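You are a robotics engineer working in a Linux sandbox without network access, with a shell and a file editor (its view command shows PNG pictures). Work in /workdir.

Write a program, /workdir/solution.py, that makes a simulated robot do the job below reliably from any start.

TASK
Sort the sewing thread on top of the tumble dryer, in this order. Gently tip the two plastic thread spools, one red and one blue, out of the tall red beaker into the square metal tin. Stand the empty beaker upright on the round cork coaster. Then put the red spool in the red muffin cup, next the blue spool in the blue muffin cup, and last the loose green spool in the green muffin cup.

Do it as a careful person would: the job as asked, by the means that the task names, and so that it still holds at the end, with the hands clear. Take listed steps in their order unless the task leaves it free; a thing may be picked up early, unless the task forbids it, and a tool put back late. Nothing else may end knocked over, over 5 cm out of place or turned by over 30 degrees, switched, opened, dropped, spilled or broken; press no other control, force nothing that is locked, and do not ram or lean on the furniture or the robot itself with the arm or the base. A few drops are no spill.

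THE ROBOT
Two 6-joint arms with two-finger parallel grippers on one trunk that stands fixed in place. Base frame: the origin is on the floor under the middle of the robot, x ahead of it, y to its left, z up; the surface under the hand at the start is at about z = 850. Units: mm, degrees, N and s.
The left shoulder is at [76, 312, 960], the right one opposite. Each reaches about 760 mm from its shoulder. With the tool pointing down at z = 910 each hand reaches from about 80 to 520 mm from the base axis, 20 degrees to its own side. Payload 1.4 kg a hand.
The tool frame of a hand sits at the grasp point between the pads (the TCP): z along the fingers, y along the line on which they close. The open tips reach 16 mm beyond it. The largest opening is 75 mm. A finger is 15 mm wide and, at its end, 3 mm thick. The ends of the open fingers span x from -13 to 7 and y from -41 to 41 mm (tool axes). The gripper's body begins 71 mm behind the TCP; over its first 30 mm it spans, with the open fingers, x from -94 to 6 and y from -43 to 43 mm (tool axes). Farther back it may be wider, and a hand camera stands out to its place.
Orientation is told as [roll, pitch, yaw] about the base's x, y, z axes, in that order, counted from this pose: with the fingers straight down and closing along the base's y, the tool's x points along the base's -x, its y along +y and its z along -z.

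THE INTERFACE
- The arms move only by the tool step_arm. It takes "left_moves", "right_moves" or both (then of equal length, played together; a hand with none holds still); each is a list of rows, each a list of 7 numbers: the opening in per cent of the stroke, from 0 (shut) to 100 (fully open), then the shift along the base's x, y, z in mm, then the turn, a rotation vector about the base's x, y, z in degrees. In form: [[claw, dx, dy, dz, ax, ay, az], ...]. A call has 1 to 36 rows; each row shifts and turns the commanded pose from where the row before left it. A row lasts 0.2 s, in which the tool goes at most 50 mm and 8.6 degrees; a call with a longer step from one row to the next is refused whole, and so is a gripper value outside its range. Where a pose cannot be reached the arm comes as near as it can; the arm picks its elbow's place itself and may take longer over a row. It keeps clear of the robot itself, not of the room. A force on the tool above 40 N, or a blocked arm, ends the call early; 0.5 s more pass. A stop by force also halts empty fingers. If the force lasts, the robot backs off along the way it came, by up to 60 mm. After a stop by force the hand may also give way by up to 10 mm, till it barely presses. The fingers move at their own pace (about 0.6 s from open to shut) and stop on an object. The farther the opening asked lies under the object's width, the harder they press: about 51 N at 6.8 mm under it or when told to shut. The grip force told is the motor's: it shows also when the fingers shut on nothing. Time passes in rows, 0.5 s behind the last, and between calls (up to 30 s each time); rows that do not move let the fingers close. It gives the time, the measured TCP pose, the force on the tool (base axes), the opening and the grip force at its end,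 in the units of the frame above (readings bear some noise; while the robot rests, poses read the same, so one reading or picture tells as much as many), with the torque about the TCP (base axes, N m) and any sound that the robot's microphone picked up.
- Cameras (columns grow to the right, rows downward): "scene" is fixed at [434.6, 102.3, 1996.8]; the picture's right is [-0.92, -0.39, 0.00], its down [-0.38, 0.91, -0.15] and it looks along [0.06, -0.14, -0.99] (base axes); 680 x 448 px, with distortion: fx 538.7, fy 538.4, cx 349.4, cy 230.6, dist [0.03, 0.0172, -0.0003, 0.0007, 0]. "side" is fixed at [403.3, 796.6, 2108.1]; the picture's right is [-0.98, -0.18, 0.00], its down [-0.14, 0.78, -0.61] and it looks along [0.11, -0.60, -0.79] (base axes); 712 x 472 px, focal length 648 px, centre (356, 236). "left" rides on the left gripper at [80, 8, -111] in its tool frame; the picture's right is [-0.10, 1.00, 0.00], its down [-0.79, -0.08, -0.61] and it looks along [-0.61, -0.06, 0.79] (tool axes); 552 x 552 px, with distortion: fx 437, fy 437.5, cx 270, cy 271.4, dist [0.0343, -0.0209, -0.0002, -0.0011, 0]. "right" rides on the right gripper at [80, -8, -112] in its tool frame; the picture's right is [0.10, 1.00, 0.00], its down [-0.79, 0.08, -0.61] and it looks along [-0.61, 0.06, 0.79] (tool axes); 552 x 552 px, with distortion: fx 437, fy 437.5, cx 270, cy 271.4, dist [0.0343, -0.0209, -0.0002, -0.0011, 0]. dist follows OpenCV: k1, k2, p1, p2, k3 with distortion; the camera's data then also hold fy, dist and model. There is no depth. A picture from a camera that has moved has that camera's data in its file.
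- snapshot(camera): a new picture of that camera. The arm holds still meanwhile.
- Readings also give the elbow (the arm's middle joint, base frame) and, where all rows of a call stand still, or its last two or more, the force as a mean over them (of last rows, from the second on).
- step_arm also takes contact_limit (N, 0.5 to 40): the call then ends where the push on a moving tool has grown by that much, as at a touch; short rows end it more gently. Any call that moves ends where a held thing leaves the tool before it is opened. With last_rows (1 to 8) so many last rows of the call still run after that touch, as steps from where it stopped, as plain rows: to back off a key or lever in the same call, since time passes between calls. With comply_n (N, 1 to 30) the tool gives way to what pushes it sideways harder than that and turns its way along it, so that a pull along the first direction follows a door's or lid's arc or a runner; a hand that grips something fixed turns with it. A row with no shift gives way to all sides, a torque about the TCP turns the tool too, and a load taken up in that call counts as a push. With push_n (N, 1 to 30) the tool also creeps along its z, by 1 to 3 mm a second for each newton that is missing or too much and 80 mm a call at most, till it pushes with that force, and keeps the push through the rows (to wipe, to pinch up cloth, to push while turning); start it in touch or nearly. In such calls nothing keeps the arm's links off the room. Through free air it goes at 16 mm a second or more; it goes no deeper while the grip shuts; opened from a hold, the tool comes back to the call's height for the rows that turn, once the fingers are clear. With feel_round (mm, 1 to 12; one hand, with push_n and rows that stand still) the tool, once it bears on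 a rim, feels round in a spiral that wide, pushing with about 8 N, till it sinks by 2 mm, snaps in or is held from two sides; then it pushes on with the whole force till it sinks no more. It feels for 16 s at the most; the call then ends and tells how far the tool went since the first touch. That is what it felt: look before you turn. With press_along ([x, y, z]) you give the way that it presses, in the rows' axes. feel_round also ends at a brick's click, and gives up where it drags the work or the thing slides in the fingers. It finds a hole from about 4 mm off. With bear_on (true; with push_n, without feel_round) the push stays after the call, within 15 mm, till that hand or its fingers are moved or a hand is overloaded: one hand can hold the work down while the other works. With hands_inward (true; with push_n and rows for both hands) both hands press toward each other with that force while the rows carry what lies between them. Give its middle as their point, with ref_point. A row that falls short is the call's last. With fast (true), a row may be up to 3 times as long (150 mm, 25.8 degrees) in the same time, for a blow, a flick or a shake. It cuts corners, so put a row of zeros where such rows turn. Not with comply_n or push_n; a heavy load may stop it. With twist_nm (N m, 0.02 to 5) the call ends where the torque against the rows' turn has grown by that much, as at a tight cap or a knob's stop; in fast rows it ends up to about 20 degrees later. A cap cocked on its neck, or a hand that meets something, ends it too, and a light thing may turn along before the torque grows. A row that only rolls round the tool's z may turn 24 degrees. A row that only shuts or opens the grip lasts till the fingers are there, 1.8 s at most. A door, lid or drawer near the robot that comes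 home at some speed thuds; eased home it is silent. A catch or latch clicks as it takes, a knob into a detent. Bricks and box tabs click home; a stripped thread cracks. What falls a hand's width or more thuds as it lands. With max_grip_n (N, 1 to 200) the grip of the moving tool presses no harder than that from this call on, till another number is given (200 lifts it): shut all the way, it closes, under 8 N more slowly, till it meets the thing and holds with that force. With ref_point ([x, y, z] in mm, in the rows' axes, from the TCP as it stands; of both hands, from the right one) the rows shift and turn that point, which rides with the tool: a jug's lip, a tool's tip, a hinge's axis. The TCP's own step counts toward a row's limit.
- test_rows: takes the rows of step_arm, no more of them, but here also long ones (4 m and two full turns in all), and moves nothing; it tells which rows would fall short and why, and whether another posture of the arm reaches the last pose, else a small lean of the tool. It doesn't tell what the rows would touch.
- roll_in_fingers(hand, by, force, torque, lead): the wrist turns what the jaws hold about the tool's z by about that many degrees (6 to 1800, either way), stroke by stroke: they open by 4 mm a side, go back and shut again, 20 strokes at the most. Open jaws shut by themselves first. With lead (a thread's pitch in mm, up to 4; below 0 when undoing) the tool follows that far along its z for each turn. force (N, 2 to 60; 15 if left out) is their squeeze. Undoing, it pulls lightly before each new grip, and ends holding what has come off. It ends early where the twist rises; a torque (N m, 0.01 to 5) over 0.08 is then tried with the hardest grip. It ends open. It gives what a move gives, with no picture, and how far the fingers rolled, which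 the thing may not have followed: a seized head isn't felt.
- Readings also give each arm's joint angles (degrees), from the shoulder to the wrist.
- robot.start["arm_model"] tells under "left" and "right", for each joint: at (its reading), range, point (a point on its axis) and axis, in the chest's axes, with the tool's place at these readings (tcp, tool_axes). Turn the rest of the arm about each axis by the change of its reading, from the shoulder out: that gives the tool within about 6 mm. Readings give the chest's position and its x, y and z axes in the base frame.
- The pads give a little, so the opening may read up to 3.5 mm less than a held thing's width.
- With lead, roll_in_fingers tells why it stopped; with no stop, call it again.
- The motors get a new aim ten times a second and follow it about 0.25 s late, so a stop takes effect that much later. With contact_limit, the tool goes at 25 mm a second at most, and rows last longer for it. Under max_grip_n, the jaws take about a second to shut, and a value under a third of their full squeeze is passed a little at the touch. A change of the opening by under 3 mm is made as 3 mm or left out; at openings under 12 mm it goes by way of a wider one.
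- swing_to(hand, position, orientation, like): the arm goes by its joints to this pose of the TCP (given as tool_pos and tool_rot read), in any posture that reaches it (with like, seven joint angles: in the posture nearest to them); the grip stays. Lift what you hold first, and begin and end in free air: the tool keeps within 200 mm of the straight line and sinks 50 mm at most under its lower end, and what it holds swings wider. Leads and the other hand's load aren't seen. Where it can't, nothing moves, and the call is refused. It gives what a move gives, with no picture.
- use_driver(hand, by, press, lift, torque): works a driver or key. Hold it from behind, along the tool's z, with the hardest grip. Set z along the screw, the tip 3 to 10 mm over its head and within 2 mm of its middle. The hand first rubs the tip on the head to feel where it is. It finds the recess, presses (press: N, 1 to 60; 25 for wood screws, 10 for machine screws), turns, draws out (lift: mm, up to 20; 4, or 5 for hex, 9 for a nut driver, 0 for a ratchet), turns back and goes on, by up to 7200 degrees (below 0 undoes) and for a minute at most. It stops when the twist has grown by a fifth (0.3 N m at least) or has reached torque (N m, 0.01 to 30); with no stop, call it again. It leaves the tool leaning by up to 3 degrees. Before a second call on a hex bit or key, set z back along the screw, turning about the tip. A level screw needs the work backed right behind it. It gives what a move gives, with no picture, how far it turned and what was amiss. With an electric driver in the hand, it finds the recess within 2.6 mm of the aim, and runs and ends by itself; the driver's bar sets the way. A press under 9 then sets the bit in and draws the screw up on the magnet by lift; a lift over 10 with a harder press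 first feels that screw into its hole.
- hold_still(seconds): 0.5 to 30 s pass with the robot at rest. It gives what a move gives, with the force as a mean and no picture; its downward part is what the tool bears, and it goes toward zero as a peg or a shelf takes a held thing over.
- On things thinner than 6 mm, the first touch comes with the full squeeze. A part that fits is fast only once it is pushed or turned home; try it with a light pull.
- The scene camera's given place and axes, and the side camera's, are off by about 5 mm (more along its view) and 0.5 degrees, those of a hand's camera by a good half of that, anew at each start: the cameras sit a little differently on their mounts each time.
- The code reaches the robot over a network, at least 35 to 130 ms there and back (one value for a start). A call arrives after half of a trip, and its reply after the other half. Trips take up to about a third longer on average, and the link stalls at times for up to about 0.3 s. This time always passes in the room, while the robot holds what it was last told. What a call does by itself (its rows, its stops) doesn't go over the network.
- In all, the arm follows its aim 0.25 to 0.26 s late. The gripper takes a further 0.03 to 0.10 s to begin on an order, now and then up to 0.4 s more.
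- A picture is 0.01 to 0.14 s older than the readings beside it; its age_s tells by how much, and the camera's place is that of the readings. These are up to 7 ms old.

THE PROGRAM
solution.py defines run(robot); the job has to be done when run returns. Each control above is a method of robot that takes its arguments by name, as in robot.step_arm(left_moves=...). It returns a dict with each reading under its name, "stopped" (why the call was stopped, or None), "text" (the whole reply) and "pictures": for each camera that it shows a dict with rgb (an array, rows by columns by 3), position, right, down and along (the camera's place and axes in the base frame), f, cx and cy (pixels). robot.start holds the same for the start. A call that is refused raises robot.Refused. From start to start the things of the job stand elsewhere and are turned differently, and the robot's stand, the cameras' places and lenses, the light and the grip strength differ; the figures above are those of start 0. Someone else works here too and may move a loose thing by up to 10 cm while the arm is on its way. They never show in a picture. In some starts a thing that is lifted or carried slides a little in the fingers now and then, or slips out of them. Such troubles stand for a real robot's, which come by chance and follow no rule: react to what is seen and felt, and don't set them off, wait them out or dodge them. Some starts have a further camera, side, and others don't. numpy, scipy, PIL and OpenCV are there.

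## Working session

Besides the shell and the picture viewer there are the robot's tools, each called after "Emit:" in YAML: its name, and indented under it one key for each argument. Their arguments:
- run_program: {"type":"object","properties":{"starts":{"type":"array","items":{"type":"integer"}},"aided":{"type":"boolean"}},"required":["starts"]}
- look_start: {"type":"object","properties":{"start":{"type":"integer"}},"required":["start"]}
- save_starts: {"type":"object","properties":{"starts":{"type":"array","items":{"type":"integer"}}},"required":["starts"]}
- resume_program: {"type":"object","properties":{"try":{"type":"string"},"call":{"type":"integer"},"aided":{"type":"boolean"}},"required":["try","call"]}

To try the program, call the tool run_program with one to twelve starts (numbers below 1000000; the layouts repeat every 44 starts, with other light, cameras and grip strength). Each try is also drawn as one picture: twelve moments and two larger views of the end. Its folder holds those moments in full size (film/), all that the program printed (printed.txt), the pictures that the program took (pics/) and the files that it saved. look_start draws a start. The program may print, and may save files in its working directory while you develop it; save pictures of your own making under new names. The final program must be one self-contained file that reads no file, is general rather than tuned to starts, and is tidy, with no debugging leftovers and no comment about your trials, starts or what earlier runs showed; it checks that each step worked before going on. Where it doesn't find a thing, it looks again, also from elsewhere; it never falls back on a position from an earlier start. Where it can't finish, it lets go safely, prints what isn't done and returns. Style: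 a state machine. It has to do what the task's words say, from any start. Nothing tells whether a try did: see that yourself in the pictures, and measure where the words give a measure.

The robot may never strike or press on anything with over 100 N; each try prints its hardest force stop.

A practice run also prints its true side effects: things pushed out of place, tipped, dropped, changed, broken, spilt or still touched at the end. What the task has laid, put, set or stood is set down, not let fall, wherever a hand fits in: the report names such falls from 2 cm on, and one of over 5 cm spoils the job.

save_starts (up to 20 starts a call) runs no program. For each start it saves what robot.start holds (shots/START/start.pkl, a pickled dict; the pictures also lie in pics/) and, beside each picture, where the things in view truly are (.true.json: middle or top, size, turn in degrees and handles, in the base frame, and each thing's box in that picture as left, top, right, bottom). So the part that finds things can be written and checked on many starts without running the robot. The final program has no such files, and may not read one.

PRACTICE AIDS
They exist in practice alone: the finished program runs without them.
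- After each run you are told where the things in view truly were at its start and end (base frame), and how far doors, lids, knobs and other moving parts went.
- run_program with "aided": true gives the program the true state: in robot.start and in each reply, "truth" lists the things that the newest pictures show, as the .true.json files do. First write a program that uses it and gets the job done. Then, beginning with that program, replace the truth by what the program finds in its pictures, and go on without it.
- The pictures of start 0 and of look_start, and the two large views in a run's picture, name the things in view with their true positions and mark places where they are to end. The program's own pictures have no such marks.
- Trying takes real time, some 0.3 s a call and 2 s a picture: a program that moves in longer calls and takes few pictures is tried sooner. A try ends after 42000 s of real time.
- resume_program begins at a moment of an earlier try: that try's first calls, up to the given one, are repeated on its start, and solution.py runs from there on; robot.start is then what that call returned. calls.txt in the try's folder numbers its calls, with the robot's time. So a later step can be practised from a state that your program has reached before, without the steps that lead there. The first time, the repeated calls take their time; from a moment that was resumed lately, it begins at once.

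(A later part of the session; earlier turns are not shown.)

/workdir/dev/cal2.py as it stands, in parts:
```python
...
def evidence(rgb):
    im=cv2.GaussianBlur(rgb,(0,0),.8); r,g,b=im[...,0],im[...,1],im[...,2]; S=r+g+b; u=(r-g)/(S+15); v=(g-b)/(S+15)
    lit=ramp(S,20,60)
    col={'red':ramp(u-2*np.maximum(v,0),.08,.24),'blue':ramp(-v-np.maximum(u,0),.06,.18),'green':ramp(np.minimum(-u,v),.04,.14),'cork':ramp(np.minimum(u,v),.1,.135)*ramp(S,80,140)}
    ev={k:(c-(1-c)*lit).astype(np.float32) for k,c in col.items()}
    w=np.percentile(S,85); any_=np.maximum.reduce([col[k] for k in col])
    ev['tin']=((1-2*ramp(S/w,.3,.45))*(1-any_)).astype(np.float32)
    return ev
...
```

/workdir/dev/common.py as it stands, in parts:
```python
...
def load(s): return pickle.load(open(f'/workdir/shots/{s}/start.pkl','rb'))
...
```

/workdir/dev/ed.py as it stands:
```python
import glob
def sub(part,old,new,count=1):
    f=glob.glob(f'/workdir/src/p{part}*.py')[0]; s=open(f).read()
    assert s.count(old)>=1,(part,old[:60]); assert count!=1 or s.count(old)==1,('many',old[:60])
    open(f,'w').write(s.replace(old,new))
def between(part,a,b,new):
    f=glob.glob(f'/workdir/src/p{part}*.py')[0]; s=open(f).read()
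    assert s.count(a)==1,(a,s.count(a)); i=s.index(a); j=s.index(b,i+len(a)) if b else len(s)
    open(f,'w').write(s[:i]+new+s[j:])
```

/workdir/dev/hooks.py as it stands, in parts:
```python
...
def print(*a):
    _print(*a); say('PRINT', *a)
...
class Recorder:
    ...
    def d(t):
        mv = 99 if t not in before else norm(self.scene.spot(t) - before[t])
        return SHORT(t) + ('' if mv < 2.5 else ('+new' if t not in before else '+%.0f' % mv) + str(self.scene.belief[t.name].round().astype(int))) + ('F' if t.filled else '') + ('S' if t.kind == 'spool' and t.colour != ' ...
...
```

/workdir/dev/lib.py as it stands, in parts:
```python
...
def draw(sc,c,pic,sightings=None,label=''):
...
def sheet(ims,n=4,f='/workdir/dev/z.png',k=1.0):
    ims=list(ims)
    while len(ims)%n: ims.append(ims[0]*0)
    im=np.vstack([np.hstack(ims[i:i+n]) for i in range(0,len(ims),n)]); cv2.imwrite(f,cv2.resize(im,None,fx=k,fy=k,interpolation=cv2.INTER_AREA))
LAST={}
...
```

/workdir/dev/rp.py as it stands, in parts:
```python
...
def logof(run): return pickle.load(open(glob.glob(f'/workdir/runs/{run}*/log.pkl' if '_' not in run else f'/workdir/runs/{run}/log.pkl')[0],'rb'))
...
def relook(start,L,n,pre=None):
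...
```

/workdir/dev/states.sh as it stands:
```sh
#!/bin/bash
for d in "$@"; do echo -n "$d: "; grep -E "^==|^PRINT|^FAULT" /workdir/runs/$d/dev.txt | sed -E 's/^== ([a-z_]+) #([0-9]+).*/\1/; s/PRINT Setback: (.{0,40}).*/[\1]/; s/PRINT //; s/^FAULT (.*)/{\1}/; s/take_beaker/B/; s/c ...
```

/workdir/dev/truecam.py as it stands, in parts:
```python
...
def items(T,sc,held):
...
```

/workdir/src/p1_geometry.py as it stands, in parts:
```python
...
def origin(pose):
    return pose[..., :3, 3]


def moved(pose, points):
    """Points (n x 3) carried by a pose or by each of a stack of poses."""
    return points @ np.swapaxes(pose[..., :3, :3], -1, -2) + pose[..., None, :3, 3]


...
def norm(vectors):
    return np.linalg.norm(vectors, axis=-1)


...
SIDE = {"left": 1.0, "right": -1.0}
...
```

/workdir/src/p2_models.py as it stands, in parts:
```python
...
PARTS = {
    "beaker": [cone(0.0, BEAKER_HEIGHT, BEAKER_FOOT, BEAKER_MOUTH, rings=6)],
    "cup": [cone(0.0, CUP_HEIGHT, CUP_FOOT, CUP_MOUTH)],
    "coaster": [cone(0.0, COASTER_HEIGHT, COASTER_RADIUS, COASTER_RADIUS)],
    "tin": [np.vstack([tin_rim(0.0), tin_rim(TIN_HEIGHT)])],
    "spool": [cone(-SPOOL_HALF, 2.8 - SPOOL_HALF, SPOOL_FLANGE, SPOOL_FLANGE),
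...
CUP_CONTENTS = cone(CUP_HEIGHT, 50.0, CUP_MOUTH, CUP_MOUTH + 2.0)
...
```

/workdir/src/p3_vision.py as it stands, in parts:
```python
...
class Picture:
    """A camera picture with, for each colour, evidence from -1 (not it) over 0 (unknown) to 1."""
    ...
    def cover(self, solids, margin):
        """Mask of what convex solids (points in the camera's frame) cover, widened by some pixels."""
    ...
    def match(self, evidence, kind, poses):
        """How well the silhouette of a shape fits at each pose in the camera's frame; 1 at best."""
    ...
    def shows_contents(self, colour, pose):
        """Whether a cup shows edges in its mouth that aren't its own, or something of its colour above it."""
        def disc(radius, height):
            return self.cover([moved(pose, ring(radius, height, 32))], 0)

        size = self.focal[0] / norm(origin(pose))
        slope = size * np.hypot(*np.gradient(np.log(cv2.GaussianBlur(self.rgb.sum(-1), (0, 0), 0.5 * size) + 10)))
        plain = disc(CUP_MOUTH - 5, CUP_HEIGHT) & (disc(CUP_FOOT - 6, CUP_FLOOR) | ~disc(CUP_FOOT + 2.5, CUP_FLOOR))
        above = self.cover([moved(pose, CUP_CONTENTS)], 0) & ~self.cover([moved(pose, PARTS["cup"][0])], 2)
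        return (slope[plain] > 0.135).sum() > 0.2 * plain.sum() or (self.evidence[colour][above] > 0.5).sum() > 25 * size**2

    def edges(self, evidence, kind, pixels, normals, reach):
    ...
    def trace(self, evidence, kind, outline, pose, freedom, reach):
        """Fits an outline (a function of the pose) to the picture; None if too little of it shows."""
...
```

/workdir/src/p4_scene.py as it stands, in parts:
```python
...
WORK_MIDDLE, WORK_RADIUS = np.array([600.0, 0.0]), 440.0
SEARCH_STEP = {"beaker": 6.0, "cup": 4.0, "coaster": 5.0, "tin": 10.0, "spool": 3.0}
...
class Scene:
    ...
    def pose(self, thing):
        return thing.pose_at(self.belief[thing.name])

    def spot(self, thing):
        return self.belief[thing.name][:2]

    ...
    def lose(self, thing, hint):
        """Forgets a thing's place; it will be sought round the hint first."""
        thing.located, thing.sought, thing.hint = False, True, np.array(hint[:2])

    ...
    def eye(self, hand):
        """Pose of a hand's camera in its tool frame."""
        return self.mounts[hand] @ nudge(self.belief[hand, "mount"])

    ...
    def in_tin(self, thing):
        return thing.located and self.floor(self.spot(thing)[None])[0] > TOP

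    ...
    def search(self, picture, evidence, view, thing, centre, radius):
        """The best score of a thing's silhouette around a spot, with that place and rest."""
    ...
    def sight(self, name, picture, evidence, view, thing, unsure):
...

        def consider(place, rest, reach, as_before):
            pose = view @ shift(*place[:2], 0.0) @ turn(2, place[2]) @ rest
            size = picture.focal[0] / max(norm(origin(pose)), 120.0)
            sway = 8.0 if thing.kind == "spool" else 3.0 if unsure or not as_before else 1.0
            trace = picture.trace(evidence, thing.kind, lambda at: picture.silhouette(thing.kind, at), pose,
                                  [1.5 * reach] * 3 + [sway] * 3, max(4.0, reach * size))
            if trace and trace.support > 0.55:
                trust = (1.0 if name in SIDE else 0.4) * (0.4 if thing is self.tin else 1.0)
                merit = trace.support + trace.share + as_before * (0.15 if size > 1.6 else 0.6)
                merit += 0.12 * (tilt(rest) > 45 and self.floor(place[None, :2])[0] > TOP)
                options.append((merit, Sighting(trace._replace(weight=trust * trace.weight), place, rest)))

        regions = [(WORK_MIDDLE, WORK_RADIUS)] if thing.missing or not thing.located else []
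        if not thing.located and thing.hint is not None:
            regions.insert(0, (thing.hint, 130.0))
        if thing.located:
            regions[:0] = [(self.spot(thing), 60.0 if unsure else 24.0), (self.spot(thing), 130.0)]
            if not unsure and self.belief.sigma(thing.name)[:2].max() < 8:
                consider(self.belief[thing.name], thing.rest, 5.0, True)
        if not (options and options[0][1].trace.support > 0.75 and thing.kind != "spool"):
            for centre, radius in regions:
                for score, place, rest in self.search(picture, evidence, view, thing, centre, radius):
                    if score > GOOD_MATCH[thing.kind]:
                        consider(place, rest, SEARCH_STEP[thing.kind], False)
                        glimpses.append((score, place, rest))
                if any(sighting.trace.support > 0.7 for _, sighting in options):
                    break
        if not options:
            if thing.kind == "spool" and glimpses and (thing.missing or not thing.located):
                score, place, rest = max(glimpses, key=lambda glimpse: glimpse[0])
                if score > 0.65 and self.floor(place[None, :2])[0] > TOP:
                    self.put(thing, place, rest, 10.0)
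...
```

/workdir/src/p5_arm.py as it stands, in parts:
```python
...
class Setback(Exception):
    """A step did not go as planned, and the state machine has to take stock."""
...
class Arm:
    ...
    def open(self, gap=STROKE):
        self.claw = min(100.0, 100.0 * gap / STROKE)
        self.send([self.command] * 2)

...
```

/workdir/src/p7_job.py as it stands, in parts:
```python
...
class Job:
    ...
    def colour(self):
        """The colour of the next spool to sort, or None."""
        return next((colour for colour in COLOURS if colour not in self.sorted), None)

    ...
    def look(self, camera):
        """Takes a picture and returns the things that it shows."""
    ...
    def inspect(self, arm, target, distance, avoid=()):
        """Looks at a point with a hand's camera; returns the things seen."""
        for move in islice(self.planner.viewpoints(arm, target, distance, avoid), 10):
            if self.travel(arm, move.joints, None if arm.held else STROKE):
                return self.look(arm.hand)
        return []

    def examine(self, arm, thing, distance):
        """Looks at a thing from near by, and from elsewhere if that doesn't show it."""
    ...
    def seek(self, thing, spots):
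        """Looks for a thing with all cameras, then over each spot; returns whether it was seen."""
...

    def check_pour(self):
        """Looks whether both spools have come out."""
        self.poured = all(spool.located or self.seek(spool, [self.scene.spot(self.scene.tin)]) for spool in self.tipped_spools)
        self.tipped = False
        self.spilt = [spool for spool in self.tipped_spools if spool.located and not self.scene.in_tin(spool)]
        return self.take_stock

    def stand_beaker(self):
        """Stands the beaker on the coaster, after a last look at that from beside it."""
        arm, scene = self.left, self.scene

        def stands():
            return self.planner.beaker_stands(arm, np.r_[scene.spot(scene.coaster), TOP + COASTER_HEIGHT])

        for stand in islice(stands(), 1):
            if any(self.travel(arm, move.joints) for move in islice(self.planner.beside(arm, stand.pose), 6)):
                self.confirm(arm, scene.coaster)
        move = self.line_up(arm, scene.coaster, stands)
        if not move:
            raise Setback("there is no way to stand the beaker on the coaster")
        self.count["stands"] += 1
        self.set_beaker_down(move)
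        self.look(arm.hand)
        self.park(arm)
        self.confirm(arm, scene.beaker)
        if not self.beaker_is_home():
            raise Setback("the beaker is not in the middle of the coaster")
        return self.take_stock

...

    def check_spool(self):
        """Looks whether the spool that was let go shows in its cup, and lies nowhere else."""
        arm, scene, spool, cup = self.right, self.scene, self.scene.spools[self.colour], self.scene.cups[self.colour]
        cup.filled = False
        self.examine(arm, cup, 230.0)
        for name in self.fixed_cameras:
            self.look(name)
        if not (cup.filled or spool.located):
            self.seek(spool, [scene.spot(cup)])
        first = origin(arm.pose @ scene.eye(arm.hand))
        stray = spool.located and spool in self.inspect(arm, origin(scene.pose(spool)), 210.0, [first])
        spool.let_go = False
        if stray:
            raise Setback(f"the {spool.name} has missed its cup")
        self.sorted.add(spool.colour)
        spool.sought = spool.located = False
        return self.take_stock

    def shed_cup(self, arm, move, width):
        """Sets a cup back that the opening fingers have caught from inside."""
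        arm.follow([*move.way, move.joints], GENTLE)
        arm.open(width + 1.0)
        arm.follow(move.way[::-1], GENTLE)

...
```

View /workdir/dev/z.png

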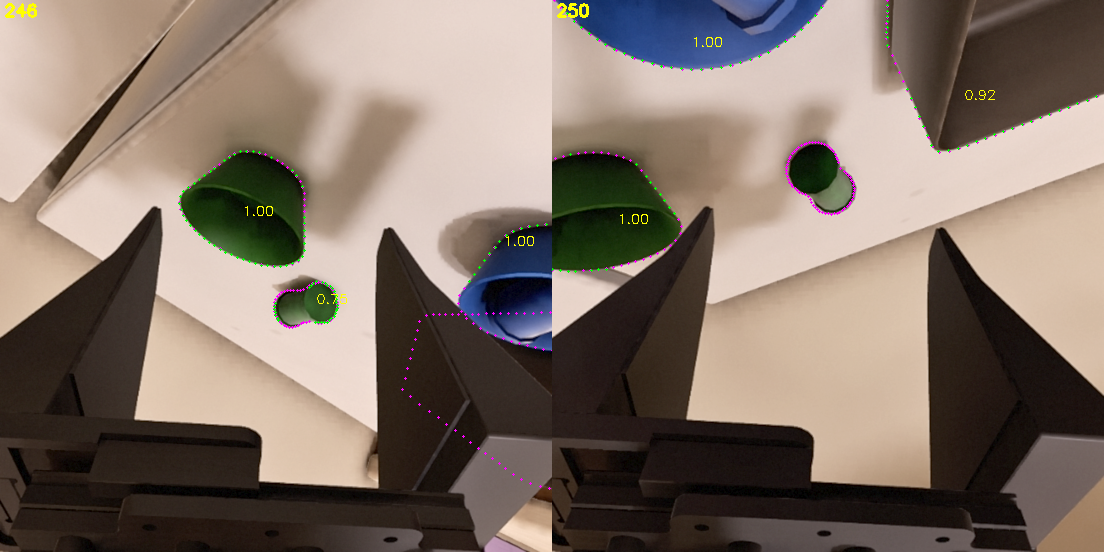

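```bash
cd /workdir/dev; cat > /tmp/e1.py <<'EOF'
from ed import *
sub(3,'''        """Whether a cup shows edges in its mouth that aren't its own, or something of its colour above it."""
''','''        """Whether a cup shows edges in its mouth that aren't its own, or its colour above it but not beside it."""
''')
sub(3,'''        above = self.cover([moved(pose, CUP_CONTENTS)], 0) & ~self.cover([moved(pose, PARTS["cup"][0])], 2)
        return (slope[plain] > 0.135).sum() > 0.2 * plain.sum() or (self.evidence[colour][above] > 0.5).sum() > 25 * size**2
''','''        cup, contents, coloured = moved(pose, PARTS["cup"][0]), moved(pose, CUP_CONTENTS), self.evidence[colour] > 0.5
        above = self.cover([contents], 0) & ~self.cover([cup], 2)
        beside = self.cover([contents], round(12 * size)) & ~self.cover([cup, contents], round(3 * size))
        return ((slope[plain] > 0.135).sum() > 0.2 * plain.sum()
                or coloured[beside].sum() < 25 * size**2 < coloured[above].sum())
''')
sub(7,'''        stray = spool.located and spool in self.inspect(arm, origin(scene.pose(spool)), 210.0, [first])
        spool.let_go = False
        if stray:
''','''        confirmed = spool.located and spool in self.inspect(arm, origin(scene.pose(spool)), 210.0, [first])
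        spool.let_go = False
        if confirmed or spool.located and not (spool.missing or cup.filled):
''')
EOF
cp /tmp/e1.py e1_tmp.py; python3 e1_tmp.py; rm e1_tmp.py
cat > cuptest3.py <<'EOF'
from lib import *
D=pickle.load(open('/tmp/cupdata.pkl','rb'))
r=np.array([[d['full'],d['cur'],Picture(d['shot']).shows_contents(d['col'],d['pose'])] for d in D]).astype(bool)
print('full',r[r[:,0],2].mean(),r[:,0].sum(),'cur',r[r[:,1],2].mean(),r[:,1].sum(),'empty->filled',r[~r[:,0],2].sum(),(~r[:,0]).sum())
from rp import *
start,L=logof('020_start5001')
sc,arms,pic,c=relook(start,L,176); print(sc.cups['blue'].filled)
EOF
python3 cuptest3.py
```

```text
full 0.9782608695652174 138 cur 0.98989898989899 99 empty->filled 3 41
176 right ['tin', 'blue cup'] odd ['green cup'] missing []
False
```

```bash
cd /workdir; cat dev/build.sh; dev/build.sh final; cd dev; timeout 550 python3 mock.py 2 7 2>&1 | tail -8; cd ..; dev/build.sh dev faults.py; tail -5 solution.py; python3 -c "import ast;ast.parse(open('/workdir/solution.py').read())"
```

```text
#!/bin/bash
# build.sh final | dev [extra files]
cd /workdir
if [ "$1" = final ]; then cat src/p*.py > solution.py; else shift; cat src/p*.py dev/hooks.py $(for f in "$@"; do echo dev/$f; done) > solution.py; fi
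python3 -m py_compile solution.py && wc -l solution.py
1965 solution.py
Done.
2 BPStpctpctpc. ['lip 13 [-32.  -7.] flow -113', 'r d1 z30', 'b d0 z31', 'g d1 z37'] tin 0 calls 71 looks 38 t 169 cpu 8
Done.
7 BPStFtpctpctpc. ['lip 14 [ 9. 22.] flow 38', 'r d0 z31', 'b d0 z32', 'g d0 z32'] tin 0 calls 78 looks 40 t 182 cpu 16
2116 solution.py
    _take(self, arm, thing, move)
    if (thing, 't') not in self.hit:
        self.hit.add((thing, 't'))
        if self.rng.random() < (FAULTS['slip_beaker'] if thing.kind == 'beaker' else FAULTS['slip'] / 2): slip(self, arm)
Job.take = take
```

Emit:
run_program:
  starts: [5001,5004,5007,5012]

```text
start 5001: the program ran to its end; ended at 419 s after 280 calls; force stops 0; side effects: none; picture: runs/021_start5001/film.png
truly, at the start (base frame, mm): plastic beaker middle [526.0, 175.0, 915.0], turned 161.0 degrees; square cake tin middle [500.0, -9.0, 875.0], turned -100.0 degrees; coaster middle [416.0, 225.0, 852.0], turned 180.0 degrees; thread spool middle [538.0, 171.0, 875.0], turned 155.0 degrees; silicone muffin cup middle [380.0, -190.0, 866.0], turned 0.0 degrees; thread spool middle [513.0, 180.0, 878.0], turned 156.0 degrees; silicone muffin cup middle [470.0, -190.0, 866.0], turned 0.0 degrees; thread spool middle [383.0, -274.0, 870.0], turned 64.0 degrees; silicone muffin cup middle [561.0, -256.0, 866.0], turned -152.0 degrees; tumble dryer start button middle [344.0, -275.0, 760.0], slid to -0.0 (shut 0.0, open 2.0); tumble dryer water tank middle [418.0, 168.0, 768.0], slid to 0.0 (shut 0.0, open 200.0); tumble dryer power button middle [344.0, -170.0, 760.0], slid to -0.0 (shut 0.0, open 2.0); washing machine soap drawer middle [447.0, -454.0, 770.0], slid to 0.0 (shut 0.0, open 200.0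); tumble dryer program dial middle [336.0, -15.0, 776.0], turned to -0.0 degrees (shut 0.0, open 315.0); linen napkin middle [521.0, 521.0, 914.0], its own corners [[363.0, 344.0, 916.0], [686.0, 365.0, 915.0], [672.0, 687.0, 917.0], [349.0, 667.0, 915.0]], 100% lying open; gym towel middle [590.0, -510.0, 856.0], its own corners [[802.0, -587.0, 853.0], [802.0, -580.0, 859.0], [381.0, -580.0, 859.0], [381.0, -584.0, 853.0]], 52% lying open
truly, at the end (base frame, mm): plastic beaker middle [414.0, 226.0, 920.0], turned -164.0 degrees; square cake tin middle [501.0, -9.0, 875.0], turned -100.0 degrees; coaster middle [416.0, 225.0, 852.0], turned 180.0 degrees; thread spool middle [380.0, -190.0, 873.0], turned 78.0 degrees; silicone muffin cup middle [380.0, -190.0, 866.0], turned 0.0 degrees; thread spool middle [473.0, -191.0, 878.0], turned 61.0 degrees; silicone muffin cup middle [470.0, -190.0, 866.0], turned 0.0 degrees; thread spool middle [564.0, -252.0, 875.0], turned 50.0 degrees; silicone muffin cup middle [561.0, -256.0, 866.0], turned -153.0 degrees; tumble dryer water tank middle [418.0, 168.0, 768.0], slid to 0.0 (shut 0.0, open 200.0); linen napkin middle [521.0, 521.0, 914.0], its own corners [[363.0, 344.0, 916.0], [686.0, 365.0, 915.0], [672.0, 687.0, 917.0], [349.0, 667.0, 915.0]], 100% lying open; washing machine soap drawer middle [447.0, -454.0, 770.0], slid to 0.0 (shut 0.0, open 200.0); tumble dryer program dial middle [336.0, -15.0, 776.0], turned to -0.0 degrees (shut 0.0, open 315.0); gym towel middle [590.0, -510.0, 856.0], its own corners [[802.0, -587.0, 853.0], [802.0, -580.0, 859.0], [381.0, -580.0, 859.0], [381.0, -584.0, 853.0]], 52% lying open; washing machine program dial middle [356.0, -635.0, 776.0], turned to -0.0 degrees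 (shut 0.0, open 315.0)
truly, parts that move: tumble dryer start button slides from 0 (shut) to 2 (open) mm: -0 at the start, -0 to -0 on the way, -0 at the end; tumble dryer water tank slides from 0 (shut) to 200 (open) mm: 0 at the start, 0 to 0 on the way, 0 at the end; tumble dryer power button slides from 0 (shut) to 2 (open) mm: -0 at the start, -0 to -0 on the way, -0 at the end; washing machine soap drawer slides from 0 (shut) to 200 (open) mm: 0 at the start, 0 to 0 on the way, 0 at the end; tumble dryer program dial turns from 0 (shut) to 315 (open) degrees: -0 at the start, -0 to -0 on the way, -0 at the end; washing machine program dial turns from 0 (shut) to 315 (open) degrees: -0 at the start, -0 to -0 on the way, -0 at the end; laundry cabinet right drawer slides from 0 (shut) to 370 (open) mm: 0 at the start, 0 to 0 on the way, 0 at the end
Setback: the beaker is not in the middle of the coaster
Setback: the held thing left the tool
Setback: the blue spool has missed its cup
Setback: the fingers missed the green spool
Setback: the held thing left the tool
Setback: the held thing left the tool
Done.
calls 280 robot time 418.0 real 1659 cpu 30

start 5004: the program ran to its end; ended at 606 s after 375 calls; force stops 0; side effects: silicone muffin cup was pushed out of place; picture: runs/021_start5004/film.png
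truly, at the start (base frame, mm): plastic beaker middle [681.0, 265.0, 915.0], turned 66.0 degrees; square cake tin middle [573.0, 30.0, 875.0], turned 0.0 degrees; coaster middle [452.0, 291.0, 852.0], turned -75.0 degrees; thread spool middle [676.0, 253.0, 875.0], turned 60.0 degrees; silicone muffin cup middle [472.0, -133.0, 866.0], turned 142.0 degrees; thread spool middle [687.0, 278.0, 878.0], turned 61.0 degrees; silicone muffin cup middle [577.0, -121.0, 866.0], turned -94.0 degrees; thread spool middle [466.0, -234.0, 870.0], turned -75.0 degrees; silicone muffin cup middle [680.0, -212.0, 866.0], turned -27.0 degrees; tumble dryer start button middle [394.0, -225.0, 760.0], slid to -0.0 (shut 0.0, open 2.0); washing machine soap drawer middle [497.0, -404.0, 770.0], slid to 0.0 (shut 0.0, open 200.0); tumble dryer water tank middle [468.0, 218.0, 768.0], slid to 0.0 (shut 0.0, open 200.0); gym towel middle [640.0, -460.0, 856.0], its own corners [[852.0, -537.0, 853.0], [852.0, -530.0, 859.0], [431.0, -530.0, 859.0], [431.0, -534.0, 853.0]], 52% lying open; tumble dryer program dial middle [386.0, 35.0, 776.0], turned to -0.0 degrees (shut 0.0, open 315.0); washing machine program dial middle [406.0, -585.0, 776.0], turned to -0.0 degrees (shut 0.0, open 315.0); linen napkin middle [571.0, 571.0, 914.0], its own corners [[413.0, 394.0, 916.0], [736.0, 415.0, 915.0], [722.0, 737.0, 917.0], [399.0, 717.0, 915.0]], 100% lying open
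truly, at the end (base frame, mm): plastic beaker middle [453.0, 289.0, 920.0], turned 75.0 degrees; square cake tin middle [563.0, 24.0, 875.0], turned 0.0 degrees; coaster middle [452.0, 291.0, 852.0], turned -75.0 degrees; thread spool middle [462.0, -138.0, 872.0], turned -126.0 degrees; silicone muffin cup middle [462.0, -138.0, 866.0], turned 124.0 degrees; thread spool middle [525.0, -152.0, 873.0], turned 124.0 degrees; silicone muffin cup middle [525.0, -152.0, 866.0], turned -86.0 degrees; thread spool middle [686.0, -214.0, 878.0], turned -77.0 degrees; silicone muffin cup middle [681.0, -212.0, 866.0], turned -27.0 degrees; tumble dryer water tank middle [468.0, 218.0, 768.0], slid to 0.0 (shut 0.0, open 200.0); tumble dryer power button middle [394.0, -120.0, 760.0], slid to -0.0 (shut 0.0, open 2.0); washing machine soap drawer middle [497.0, -404.0, 770.0], slid to 0.0 (shut 0.0, open 200.0); tumble dryer program dial middle [386.0, 35.0, 776.0], turned to -0.0 degrees (shut 0.0, open 315.0); linen napkin middle [571.0, 571.0, 914.0], its own corners [[413.0, 394.0, 916.0], [736.0, 415.0, 915.0], [722.0, 737.0, 917.0], [399.0, 717.0, 915.0]], 100% lying open; washing machine program dial middle [406.0, -585.0, 776.0], turned to -0.0 degrees (shut 0.0, open 315.0); gym towel middle [640.0, -460.0, 856.0], its own corners [[852.0, -537.0, 853.0], [852.0, -530.0, 859.0], [431.0, -530.0, 859.0], [431.0, -534.0, 853.0]], 52% lying open
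truly, parts that move: tumble dryer start button slides from 0 (shut) to 2 (open) mm: -0 at the start, -0 to -0 on the way, -0 at the end; washing machine soap drawer slides from 0 (shut) to 200 (open) mm: 0 at the start, 0 to 0 on the way, 0 at the end; tumble dryer water tank slides from 0 (shut) to 200 (open) mm: 0 at the start, 0 to 0 on the way, 0 at the end; tumble dryer program dial turns from 0 (shut) to 315 (open) degrees: -0 at the start, -0 to -0 on the way, -0 at the end; washing machine program dial turns from 0 (shut) to 315 (open) degrees: -0 at the start, -0 to -0 on the way, -0 at the end; tumble dryer power button slides from 0 (shut) to 2 (open) mm: -0 at the start, -0 to -0 on the way, -0 at the end; laundry cabinet right drawer slides from 0 (shut) to 370 (open) mm: 0 at the start, 0 to 0 on the way, 0 at the end; iron heat dial turns from 0 (shut) to 270 (open) degrees: 0 at the start, 0 to 0 on the way, 0 at the end
Setback: there is no way to grip the beaker
Setback: the fingers missed the blue spool
Setback: the right arm stopped: right hand out of reach, approached as far as the arm can
Setback: the blue spool has missed its cup
Setback: the blue spool has missed its cup
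Setback: the held thing left the tool
Done.
calls 375 robot time 604.3 real 2471 cpu 67

start 5007: the program ran to its end; ended at 410 s after 274 calls; force stops 0; side effects: none; picture: runs/021_start5007/film.png
truly, at the start (base frame, mm): plastic beaker middle [709.0, 290.0, 915.0], turned -30.0 degrees; square cake tin middle [700.0, 39.0, 875.0], turned -108.0 degrees; coaster middle [454.0, 187.0, 852.0], turned 9.0 degrees; thread spool middle [698.0, 297.0, 875.0], turned -22.0 degrees; silicone muffin cup middle [542.0, -140.0, 866.0], turned 0.0 degrees; thread spool middle [721.0, 283.0, 877.0], turned -23.0 degrees; silicone muffin cup middle [632.0, -140.0, 866.0], turned 0.0 degrees; thread spool middle [470.0, -187.0, 870.0], turned 58.0 degrees; silicone muffin cup middle [768.0, -211.0, 866.0], turned 155.0 degrees; tumble dryer start button middle [394.0, -225.0, 760.0], slid to -0.0 (shut 0.0, open 2.0); washing machine soap drawer middle [497.0, -404.0, 770.0], slid to 0.0 (shut 0.0, open 200.0); tumble dryer water tank middle [468.0, 218.0, 768.0], slid to 0.0 (shut 0.0, open 200.0); gym towel middle [640.0, -460.0, 856.0], its own corners [[852.0, -537.0, 853.0], [852.0, -530.0, 859.0], [431.0, -530.0, 859.0], [431.0, -534.0, 853.0]], 52% lying open; tumble dryer program dial middle [386.0, 35.0, 776.0], turned to -0.0 degrees (shut 0.0, open 315.0); washing machine program dial middle [406.0, -585.0, 776.0], turned to -0.0 degrees (shut 0.0, open 315.0); linen napkin middle [571.0, 571.0, 914.0], its own corners [[413.0, 394.0, 916.0], [736.0, 415.0, 915.0], [722.0, 737.0, 917.0], [399.0, 717.0, 915.0]], 100% lying open
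truly, at the end (base frame, mm): plastic beaker middle [451.0, 186.0, 920.0], turned -65.0 degrees; square cake tin middle [699.0, 45.0, 875.0], turned -109.0 degrees; coaster middle [454.0, 187.0, 852.0], turned 10.0 degrees; thread spool middle [539.0, -139.0, 875.0], turned -115.0 degrees; silicone muffin cup middle [542.0, -140.0, 866.0], turned 0.0 degrees; thread spool middle [637.0, -186.0, 870.0], turned -173.0 degrees; silicone muffin cup middle [626.0, -133.0, 866.0], turned 12.0 degrees; thread spool middle [767.0, -211.0, 872.0], turned 96.0 degrees; silicone muffin cup middle [768.0, -211.0, 866.0], turned 158.0 degrees; tumble dryer start button middle [394.0, -225.0, 760.0], slid to -0.0 (shut 0.0, open 2.0); tumble dryer water tank middle [468.0, 218.0, 768.0], slid to 0.0 (shut 0.0, open 200.0); tumble dryer power button middle [394.0, -120.0, 760.0], slid to -0.0 (shut 0.0, open 2.0); washing machine soap drawer middle [497.0, -404.0, 770.0], slid to 0.0 (shut 0.0, open 200.0); tumble dryer program dial middle [386.0, 35.0, 776.0], turned to -0.0 degrees (shut 0.0, open 315.0); washing machine program dial middle [406.0, -585.0, 776.0], turned to -0.0 degrees (shut 0.0, open 315.0); linen napkin middle [571.0, 571.0, 914.0], its own corners [[413.0, 394.0, 916.0], [736.0, 415.0, 915.0], [722.0, 737.0, 917.0], [399.0, 717.0, 915.0]], 100% lying open
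truly, parts that move: tumble dryer start button slides from 0 (shut) to 2 (open) mm: -0 at the start, -0 to -0 on the way, -0 at the end; washing machine soap drawer slides from 0 (shut) to 200 (open) mm: 0 at the start, 0 to 0 on the way, 0 at the end; tumble dryer water tank slides from 0 (shut) to 200 (open) mm: 0 at the start, 0 to 0 on the way, 0 at the end; tumble dryer program dial turns from 0 (shut) to 315 (open) degrees: -0 at the start, -0 to -0 on the way, -0 at the end; washing machine program dial turns from 0 (shut) to 315 (open) degrees: -0 at the start, -0 to -0 on the way, -0 at the end; tumble dryer power button slides from 0 (shut) to 2 (open) mm: -0 at the start, -0 to -0 on the way, -0 at the end; laundry cabinet right drawer slides from 0 (shut) to 370 (open) mm: 0 at the start, 0 to 0 on the way, 0 at the end; iron heat dial turns from 0 (shut) to 270 (open) degrees: 0 at the start, 0 to 0 on the way, 0 at the end
Setback: the held thing left the tool
Setback: the held thing left the tool
Setback: the held thing left the tool
Setback: the held thing left the tool
Setback: the green spool has missed its cup
Not done: the blue spool can't be seen in its cup.
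calls 274 robot time 409.2 real 1648 cpu 27

start 5012: the program ran to its end; ended at 395 s after 267 calls; force stops 0; side effects: none; picture: runs/021_start5012/film.png
truly, at the start (base frame, mm): plastic beaker middle [658.0, 234.0, 915.0], turned -83.0 degrees; square cake tin middle [613.0, 42.0, 875.0], turned -4.0 degrees; coaster middle [497.0, 254.0, 852.0], turned -57.0 degrees; thread spool middle [656.0, 247.0, 875.0], turned -75.0 degrees; silicone muffin cup middle [497.0, -140.0, 866.0], turned -67.0 degrees; thread spool middle [660.0, 220.0, 877.0], turned -76.0 degrees; silicone muffin cup middle [613.0, -140.0, 866.0], turned 0.0 degrees; thread spool middle [586.0, -235.0, 870.0], turned -102.0 degrees; silicone muffin cup middle [772.0, -197.0, 866.0], turned -111.0 degrees; tumble dryer start button middle [394.0, -225.0, 760.0], slid to -0.0 (shut 0.0, open 2.0); washing machine soap drawer middle [497.0, -404.0, 770.0], slid to 0.0 (shut 0.0, open 200.0); tumble dryer water tank middle [468.0, 218.0, 768.0], slid to 0.0 (shut 0.0, open 200.0); gym towel middle [640.0, -460.0, 856.0], its own corners [[852.0, -537.0, 853.0], [852.0, -530.0, 859.0], [431.0, -530.0, 859.0], [431.0, -534.0, 853.0]], 52% lying open; tumble dryer program dial middle [386.0, 35.0, 776.0], turned to -0.0 degrees (shut 0.0, open 315.0); washing machine program dial middle [406.0, -585.0, 776.0], turned to -0.0 degrees (shut 0.0, open 315.0); linen napkin middle [571.0, 571.0, 914.0], its own corners [[413.0, 394.0, 916.0], [736.0, 415.0, 915.0], [722.0, 737.0, 917.0], [399.0, 717.0, 915.0]], 100% lying open
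truly, at the end (base frame, mm): plastic beaker middle [495.0, 253.0, 920.0], turned -93.0 degrees; square cake tin middle [611.0, 41.0, 875.0], turned -5.0 degrees; coaster middle [497.0, 254.0, 852.0], turned -57.0 degrees; thread spool middle [497.0, -139.0, 874.0], turned -102.0 degrees; silicone muffin cup middle [497.0, -140.0, 866.0], turned -67.0 degrees; thread spool middle [613.0, -140.0, 873.0], turned -80.0 degrees; silicone muffin cup middle [613.0, -140.0, 866.0], turned 0.0 degrees; thread spool middle [777.0, -195.0, 879.0], turned -55.0 degrees; silicone muffin cup middle [772.0, -197.0, 866.0], turned -111.0 degrees; tumble dryer start button middle [394.0, -225.0, 760.0], slid to -0.0 (shut 0.0, open 2.0); tumble dryer water tank middle [468.0, 218.0, 768.0], slid to 0.0 (shut 0.0, open 200.0); tumble dryer power button middle [394.0, -120.0, 760.0], slid to -0.0 (shut 0.0, open 2.0); washing machine soap drawer middle [497.0, -404.0, 770.0], slid to 0.0 (shut 0.0, open 200.0); tumble dryer program dial middle [386.0, 35.0, 776.0], turned to -0.0 degrees (shut 0.0, open 315.0); washing machine program dial middle [406.0, -585.0, 776.0], turned to -0.0 degrees (shut 0.0, open 315.0); linen napkin middle [571.0, 571.0, 914.0], its own corners [[413.0, 394.0, 916.0], [736.0, 415.0, 915.0], [722.0, 737.0, 917.0], [399.0, 717.0, 915.0]], 100% lying open
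truly, parts that move: tumble dryer start button slides from 0 (shut) to 2 (open) mm: -0 at the start, -0 to -0 on the way, -0 at the end; washing machine soap drawer slides from 0 (shut) to 200 (open) mm: 0 at the start, 0 to 0 on the way, 0 at the end; tumble dryer water tank slides from 0 (shut) to 200 (open) mm: 0 at the start, 0 to 0 on the way, 0 at the end; tumble dryer program dial turns from 0 (shut) to 315 (open) degrees: -0 at the start, -0 to -0 on the way, -0 at the end; washing machine program dial turns from 0 (shut) to 315 (open) degrees: -0 at the start, -0 to -0 on the way, -0 at the end; tumble dryer power button slides from 0 (shut) to 2 (open) mm: -0 at the start, -0 to -0 on the way, -0 at the end; iron heat dial turns from 0 (shut) to 270 (open) degrees: 0 at the start, 0 to 0 on the way, 0 at the end; tumble dryer door turns from 0 (shut) to 130 (open) degrees: 0 at the start, 0 to 0 on the way, 0 at the end
Setback: the held thing left the tool
Setback: the beaker is not in the middle of the coaster
Setback: the held thing left the tool
Setback: the held thing left the tool
Done.
calls 267 robot time 393.9 real 1651 cpu 33
```

```bash
cd /workdir/dev; ./states.sh 021_start5007; grep -n "FAULT slip blue" -A32 ../runs/021_start5007/dev.txt | cut -c1-200 | tail -45
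```

```text
021_start5007: DBPk{early coaster [49. 16.]}Stp{slip red spool [ 540.1 -142.2  929.4]}[the held thing left the tool]!ct{slip blue spool [554.9  -3.8 924.6]}[the held thing left the tool]!tp{late blue cup [  2. -41.]}ct{slip green spool [ 471.3 -191.9  927.4]}[the held thing left the tool]!tp{late green cup [-81. -51.]}{slip green spool [ 684.5 -265.1  922.1]}[the held thing left the tool]!c[the green spool has missed its cup]!tpcR.Not done: the blue spool can't be seen in its cup.
66:FAULT slip blue spool [554.9  -3.8 924.6]
67-PRINT Setback: the held thing left the tool
68-== recover #120 t=193.2
69-  #128 scene: bea rcF bc gc coa tin bs+new[555  -5  61] gs  
70-  #129 side: bea rcF bc gc tin bs+3[557  -6  58] gs  
71-  #130 left: bea rcF coa tin gs  
72-  #131 right: bea rcF bc gc coa tin gs  
73-== take_spool #131 t=204.1
74-  #133 right: rcF bc tin bs+6[559   0   0]S  
75-  #135 right: bc gc tin bsS  
76-  #140 in(5) [554.4  -0.3 879.9] head 1 pitch 54 lean 0 gap 50 room 5.7 merit 10.8 miss [-0.3 -0.1  0.2]
77-  #141 close gap 26.0 force 10.7
78-  #143 right: bc gc tin  
79-== put_spool #143 t=224.4
80-  #145 right: rcF bc gc tin  
81-FAULT late blue cup [  2. -41.]
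82-  #155 in(8) [ 635.  -179.4  886.5] head -3 pitch 54 lean 0 gap None room 7.4 merit 5.7 miss [ 5.8 -8.3  1.7]
83-== check_spool #158 t=247.3
84-  #160 right: rcF gc tin bc+48[ 630 -132    0] jump [ 0.9 -1.9  0.2] 
85-  #161 scene: bea rcF bc gc coa tin bs+new[387 -76  41] gs  
86-  #162 side: bea rcF bc gc coa tin MISSING-bs  
87-  #164 right: tin gs MISSING-bs  
88-== take_spool #164 t=252.0
89-  #166 right: rcF bc tin gs MISSING-bs jump [0.2 1.8 1.3] 
90-  #168 right: bea rcF bc tin gs MISSING-bs  
91-  #171 in(3) [ 472.1 -189.9  880.2] head 75 pitch 45 lean 0 gap 50 room 11.0 merit 8.4 miss [-0.4 -0.8 -1.2]
92-  #172 close gap 26.5 force 11.4
93-  #174 right: rcF bc coa tin MISSING-bs  
94-FAULT slip green spool [ 471.3 -191.9  927.4]
95-PRINT Setback: the held thing left the tool
96-== recover #177 t=274.5
97-  #185 scene: bea rcF bc gc coa tin gs+new[ 508 -189   -2] MISSING-bs  
98-  #186 side: bea rcF bc gc tin gs MISSING-bs  
```

```bash
cd /workdir/dev; python3 rp.py 021_start5007 160 161 162
```

```text
160 right ['red cup', 'green cup', 'tin', 'blue cup'] odd [] missing []
161 scene ['beaker', 'red cup', 'blue cup', 'green cup', 'coaster', 'tin', ('blue spool', [387.0, -76.0, 41.0]), ('green spool', [474.0, -186.0, -2.0])] odd [] missing []
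162 side ['beaker', 'red cup', 'blue cup', 'green cup', 'coaster', 'tin'] odd [] missing ['blue spool']
```

View /workdir/dev/z.png

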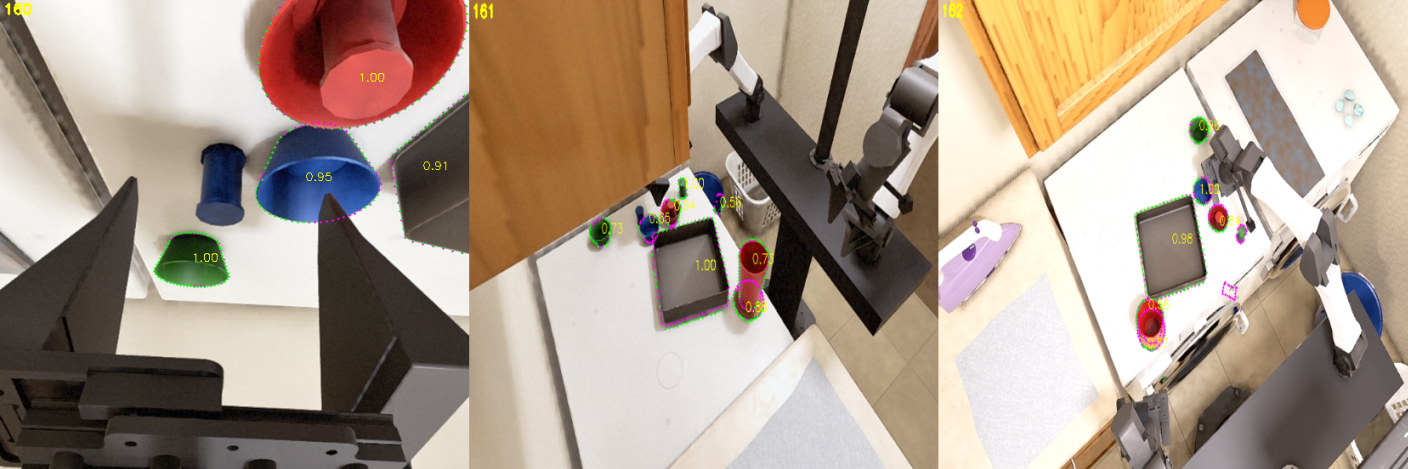

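```bash
cd /workdir/dev; cat > falsenew.py <<'EOF'
from lib import *
import re
for f in sorted(glob.glob('/workdir/runs/0[12][0-9]_*/dev.txt')):
    run=f.split('/')[-2]
    if run<'016': continue
    lines=open(f).read().split('\n'); out=[]
    for i,l in enumerate(lines):
        for m in re.finditer(r'\b([rbg]s)\+new\[ *(-?\d+) +(-?\d+)',l):
            for l2 in lines[i+1:i+14]:
                if 'MISSING-'+m[1] in l2 or (lambda j: j and int(j[1])>25)(re.search(r'\b'+m[1]+r'\+(\d+)',l2)):
                    out.append((l.split(':')[0].strip(),m[1],m[2],m[3],l2.split(':')[0].strip())); break
                if l2.startswith('FAULT') or ' close ' in l2 or 'free_spool' in l2: break
    if out: print(run,out)
EOF
python3 falsenew.py; grep -c "s+new" ../runs/0{16,17,18,20,21}_*/dev.txt | awk -F: '{s+=$2} END {print s}'
```

```text
018_start206 [('#120 side', 'bs', '286', '52', '#122 right')]
021_start5004 [('#295 scene', 'bs', '392', '-167', '#296 side')]
021_start5007 [('#161 scene', 'bs', '387', '-76', '#162 side')]
65
```

```bash
cd /workdir/dev; cat > firsts.py <<'EOF'
from rp import *
import re,io,contextlib
from multiprocessing import Pool
def one(f):
    run=f.split('/')[-2]; lines=open(f).read().split('\n'); todo=[]
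    for l in lines:
        m=re.match(r' *#(\d+) (\w+):',l)
        if m and re.search(r'\b[rb]s\+new',l): todo.append((int(m[1]),re.findall(r'\b([rb])s\+new',l)))
    start,L=logof(run); out=[]
    for n,cs in todo:
        with contextlib.redirect_stdout(io.StringIO()): sc,arms,pic,c=relook(start,L,n)
        for t,s in LAST['s'].items():
            if t.kind=='spool' and t.colour[0] in cs: out.append((c,bool(sc.in_tin(t)),round(float(s.trace.support),2),round(float(s.trace.share),2),run[4:],n,t.colour))
    return out
if __name__=='__main__':
    R=sorted(sum(Pool(4).map(one,[f for f in sorted(glob.glob('/workdir/runs/0[12][0-9]_*/dev.txt')) if f.split('/')[-2]>='016' and f.split('/')[-2][:3]!='019']),[]))
    for r in R:
        if not r[1]: print(r)
    print([r[2] for r in R if r[1] and r[0] not in SIDE]); print([r[2] for r in R if r[1] and r[0] in SIDE])
EOF
timeout 560 python3 firsts.py
```

```text
('scene', False, 0.56, 0.56, 'start5007', 161, 'blue')
('scene', False, 0.67, 0.38, 'start5003', 179, 'red')
('scene', False, 0.69, 0.5, 'start5004', 295, 'blue')
('scene', False, 0.92, 0.58, 'start5004', 204, 'blue')
('scene', False, 0.95, 0.95, 'start5005', 123, 'red')
('scene', False, 1.0, 0.85, 'start5001', 162, 'blue')
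('scene', False, 1.0, 0.95, 'start5005', 185, 'blue')
('side', False, 0.57, 0.38, 'start206', 120, 'blue')
('side', False, 0.59, 0.48, 'start46', 30, 'blue')
('side', False, 0.67, 0.5, 'start5003', 264, 'blue')
('side', False, 0.92, 0.69, 'start5004', 257, 'blue')
[0.56, 0.61, 0.62, 0.62, 0.64, 0.64, 0.64, 0.69, 0.7, 0.72, 0.74, 0.75, 0.75, 0.75, 0.77, 0.78, 0.78, 0.78, 0.79, 0.79, 0.8, 0.8, 0.82, 0.82, 0.83, 0.83, 0.83, 0.83, 0.83, 0.86, 0.86, 0.86, 0.87, 0.89, 0.89, 0.89, 0.92, 0.92, 0.92, 0.92, 0.92, 0.93, 0.93, 0.93, 0.94, 0.94, 0.94, 0.95, 0.95, 0.95, 0.95, 0.96, 1.0, 1.0, 1.0, 1.0, 1.0, 1.0, 1.0, 1.0, 1.0, 1.0, 1.0, 1.0, 1.0, 1.0, 1.0, 1.0, 0.92]
[]
```

```bash
cd /workdir/dev; grep -n -B3 -A6 "#30 side" ../runs/016_start46/dev.txt | cut -c1-170; grep -h -A2 "#179 scene\|#264 side" ../runs/020_start5003/dev.txt | cut -c1-170; python3 - <<'EOF'
from rp import *
ims=[]
for run,n in (('016_start46',30),('020_start5003',179),('020_start5003',264)):
    start,L=logof(run); sc,arms,pic,c=relook(start,L,n); ims.append(draw(sc,c,pic,{t:s for t,s in LAST['s'].items() if t.kind=='spool'},str(n)))
sheet(ims,3,k=.85)
EOF
```

```text
34-      true spool [ 264  301 1033] yaw 5.0 tilt 21
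35-      true spool [ 291  306 1029] yaw 7.0 tilt 23
36-  #29 scene: rc bc gc coa tin gs  
37:  #30 side: rc bc gc coa tin bs+new[ 187 -155    0]S gs  
38-  #31 left: rc coa tin jump [-1.5 -2.8  2.1] 
39-  #32 right: rc bc gc tin gs  
40-  #34 right: rc coa tin  
41-== pour #35 t=71.1
42-      true beaker [466  48 972] yaw 34.0 tilt 40
43-      true spool [448  64 939] yaw 28.0 tilt 44
  #179 scene: bea bc gc coa tin rs+new[ 508 -128   44] bs gs rc+42[ 461 -155    0]  
  #180 side: bea rc bc gc tin rs bs gs  
  #181 left: bea rc bc coa tin rs  
--
  #264 side: bea rcF bc gc tin bs+new[ 597 -165    0]S gs  
  #265 left: bea rcF bc coa tin  
  #266 right: bea rcF bc gc coa tin bsS gs  
30 side ['red cup', 'blue cup', 'green cup', 'coaster', 'tin', ('blue spool', [187.0, -155.0, -0.0]), ('green spool', [545.0, -262.0, -0.0])] odd [] missing []
179 scene ['beaker', 'blue cup', 'green cup', 'coaster', 'tin', ('red spool', [508.0, -128.0, 44.0]), ('blue spool', [589.0, -41.0, 97.0]), ('green spool', [465.0, -249.0, 1.0]), 'red cup'] odd [] missing []
264 side ['beaker', 'red cup', 'blue cup', 'green cup', 'tin', ('blue spool', [597.0, -165.0, 0.0]), ('green spool', [464.0, -249.0, 4.0])] odd [] missing []
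```

View /workdir/dev/z.png

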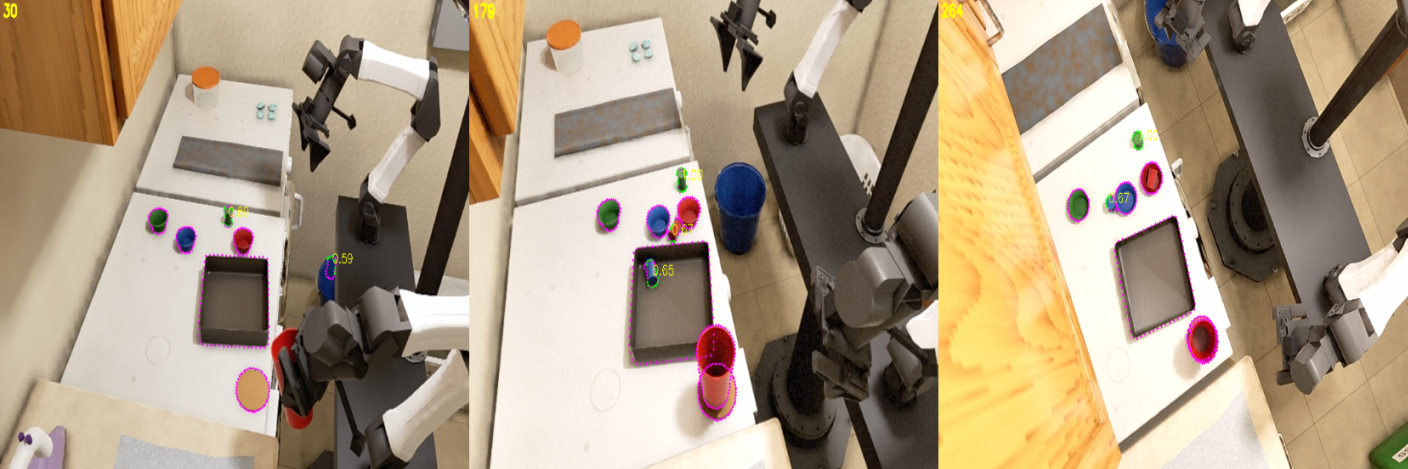

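```bash
cd /workdir/dev; cat > e_tmp.py <<'EOF'
from ed import *
sub(4,"def consider(place, rest, reach, as_before):","def consider(place, rest, reach, as_before, enough=0.55):")
sub(4,"if trace and trace.support > 0.55:\n                trust","if trace and trace.support > enough:\n                trust")
sub(4,'''            for centre, radius in regions:
                for score''','''            for centre, radius in regions:
                unlikely = thing.kind == "spool" and thing.hint is not None and radius == WORK_RADIUS
                for score''')
sub(4,"consider(place, rest, SEARCH_STEP[thing.kind], False)","consider(place, rest, SEARCH_STEP[thing.kind], False, 0.8 if unlikely else 0.55)")
between(7,'    def check_pour(self):','    def stand_beaker(self):','''    def check_pour(self):
        """Looks whether both spools have come out; one that seems to lie beside the tin is checked from near by."""
        scene = self.scene

        def is_out(spool):
            found = spool.located or self.seek(spool, [scene.spot(scene.tin)])
            return found and (scene.in_tin(spool) or spool in self.inspect(self.right, origin(scene.pose(spool)), 260.0))

        self.poured, self.tipped = all(is_out(spool) for spool in self.tipped_spools), False
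        self.spilt = [spool for spool in self.tipped_spools if self.poured and not scene.in_tin(spool)]
        return self.take_stock

''')
between(7,'    def check_spool(self):','    def shed_cup(','''    def check_spool(self):
        """Looks whether the spool that was let go shows in its cup and lies nowhere else; twice if in doubt."""
        arm, scene, spool, cup = self.right, self.scene, self.scene.spools[self.colour], self.scene.cups[self.colour]
        for distance in (230.0, 270.0):
            before, cup.filled = scene.spot(cup), False
            self.examine(arm, cup, distance)
            for name in self.fixed_cameras:
                self.look(name)
            if not (cup.filled or spool.located):
                self.seek(spool, [scene.spot(cup)])
            first = origin(arm.pose @ scene.eye(arm.hand))
            confirmed = spool.located and spool in self.inspect(arm, origin(scene.pose(spool)), 210.0, [first])
            if confirmed or spool.located and not (spool.missing or cup.filled):
                spool.let_go = False
                raise Setback(f"the {spool.name} has missed its cup")
            scene.lose(spool, scene.spot(cup))
            if cup.filled and norm(scene.spot(cup) - before) < 10:
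                break
        self.sorted.add(spool.colour)
        spool.sought = spool.let_go = False
        return self.take_stock

''')
EOF
cat ed.py; python3 e_tmp.py; rm e_tmp.py; cd ..; grep -n "def check_pour" -A14 src/p7*.py; grep -n "def shed_cup" -B4 -A3 src/p7*.py; grep -n "def stand_beaker" src/p7*.py
```

```text
import glob
def sub(part,old,new,count=1):
    f=glob.glob(f'/workdir/src/p{part}*.py')[0]; s=open(f).read()
    assert s.count(old)>=1,(part,old[:60]); assert count!=1 or s.count(old)==1,('many',old[:60])
    open(f,'w').write(s.replace(old,new))
def between(part,a,b,new):
    f=glob.glob(f'/workdir/src/p{part}*.py')[0]; s=open(f).read()
    assert s.count(a)==1,(a,s.count(a)); i=s.index(a); j=s.index(b,i+len(a)) if b else len(s)
    open(f,'w').write(s[:i]+new+s[j:])
325:    def check_pour(self):
326-        """Looks whether both spools have come out; one that seems to lie beside the tin is checked from near by."""
327-        scene = self.scene
328-
329-        def is_out(spool):
330-            found = spool.located or self.seek(spool, [scene.spot(scene.tin)])
331-            return found and (scene.in_tin(spool) or spool in self.inspect(self.right, origin(scene.pose(spool)), 260.0))
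332-
333-        self.poured, self.tipped = all(is_out(spool) for spool in self.tipped_spools), False
334-        self.spilt = [spool for spool in self.tipped_spools if self.poured and not scene.in_tin(spool)]
335-        return self.take_stock
336-
337-    def stand_beaker(self):
338-        """Stands the beaker on the coaster, after a last look at that from beside it."""
339-        arm, scene = self.left, self.scene
445-        self.sorted.add(spool.colour)
446-        spool.sought = spool.let_go = False
447-        return self.take_stock
448-
449:    def shed_cup(self, arm, move, width):
450-        """Sets a cup back that the opening fingers have caught from inside."""
451-        arm.follow([*move.way, move.joints], GENTLE)
452-        arm.open(width + 1.0)
337:    def stand_beaker(self):
```

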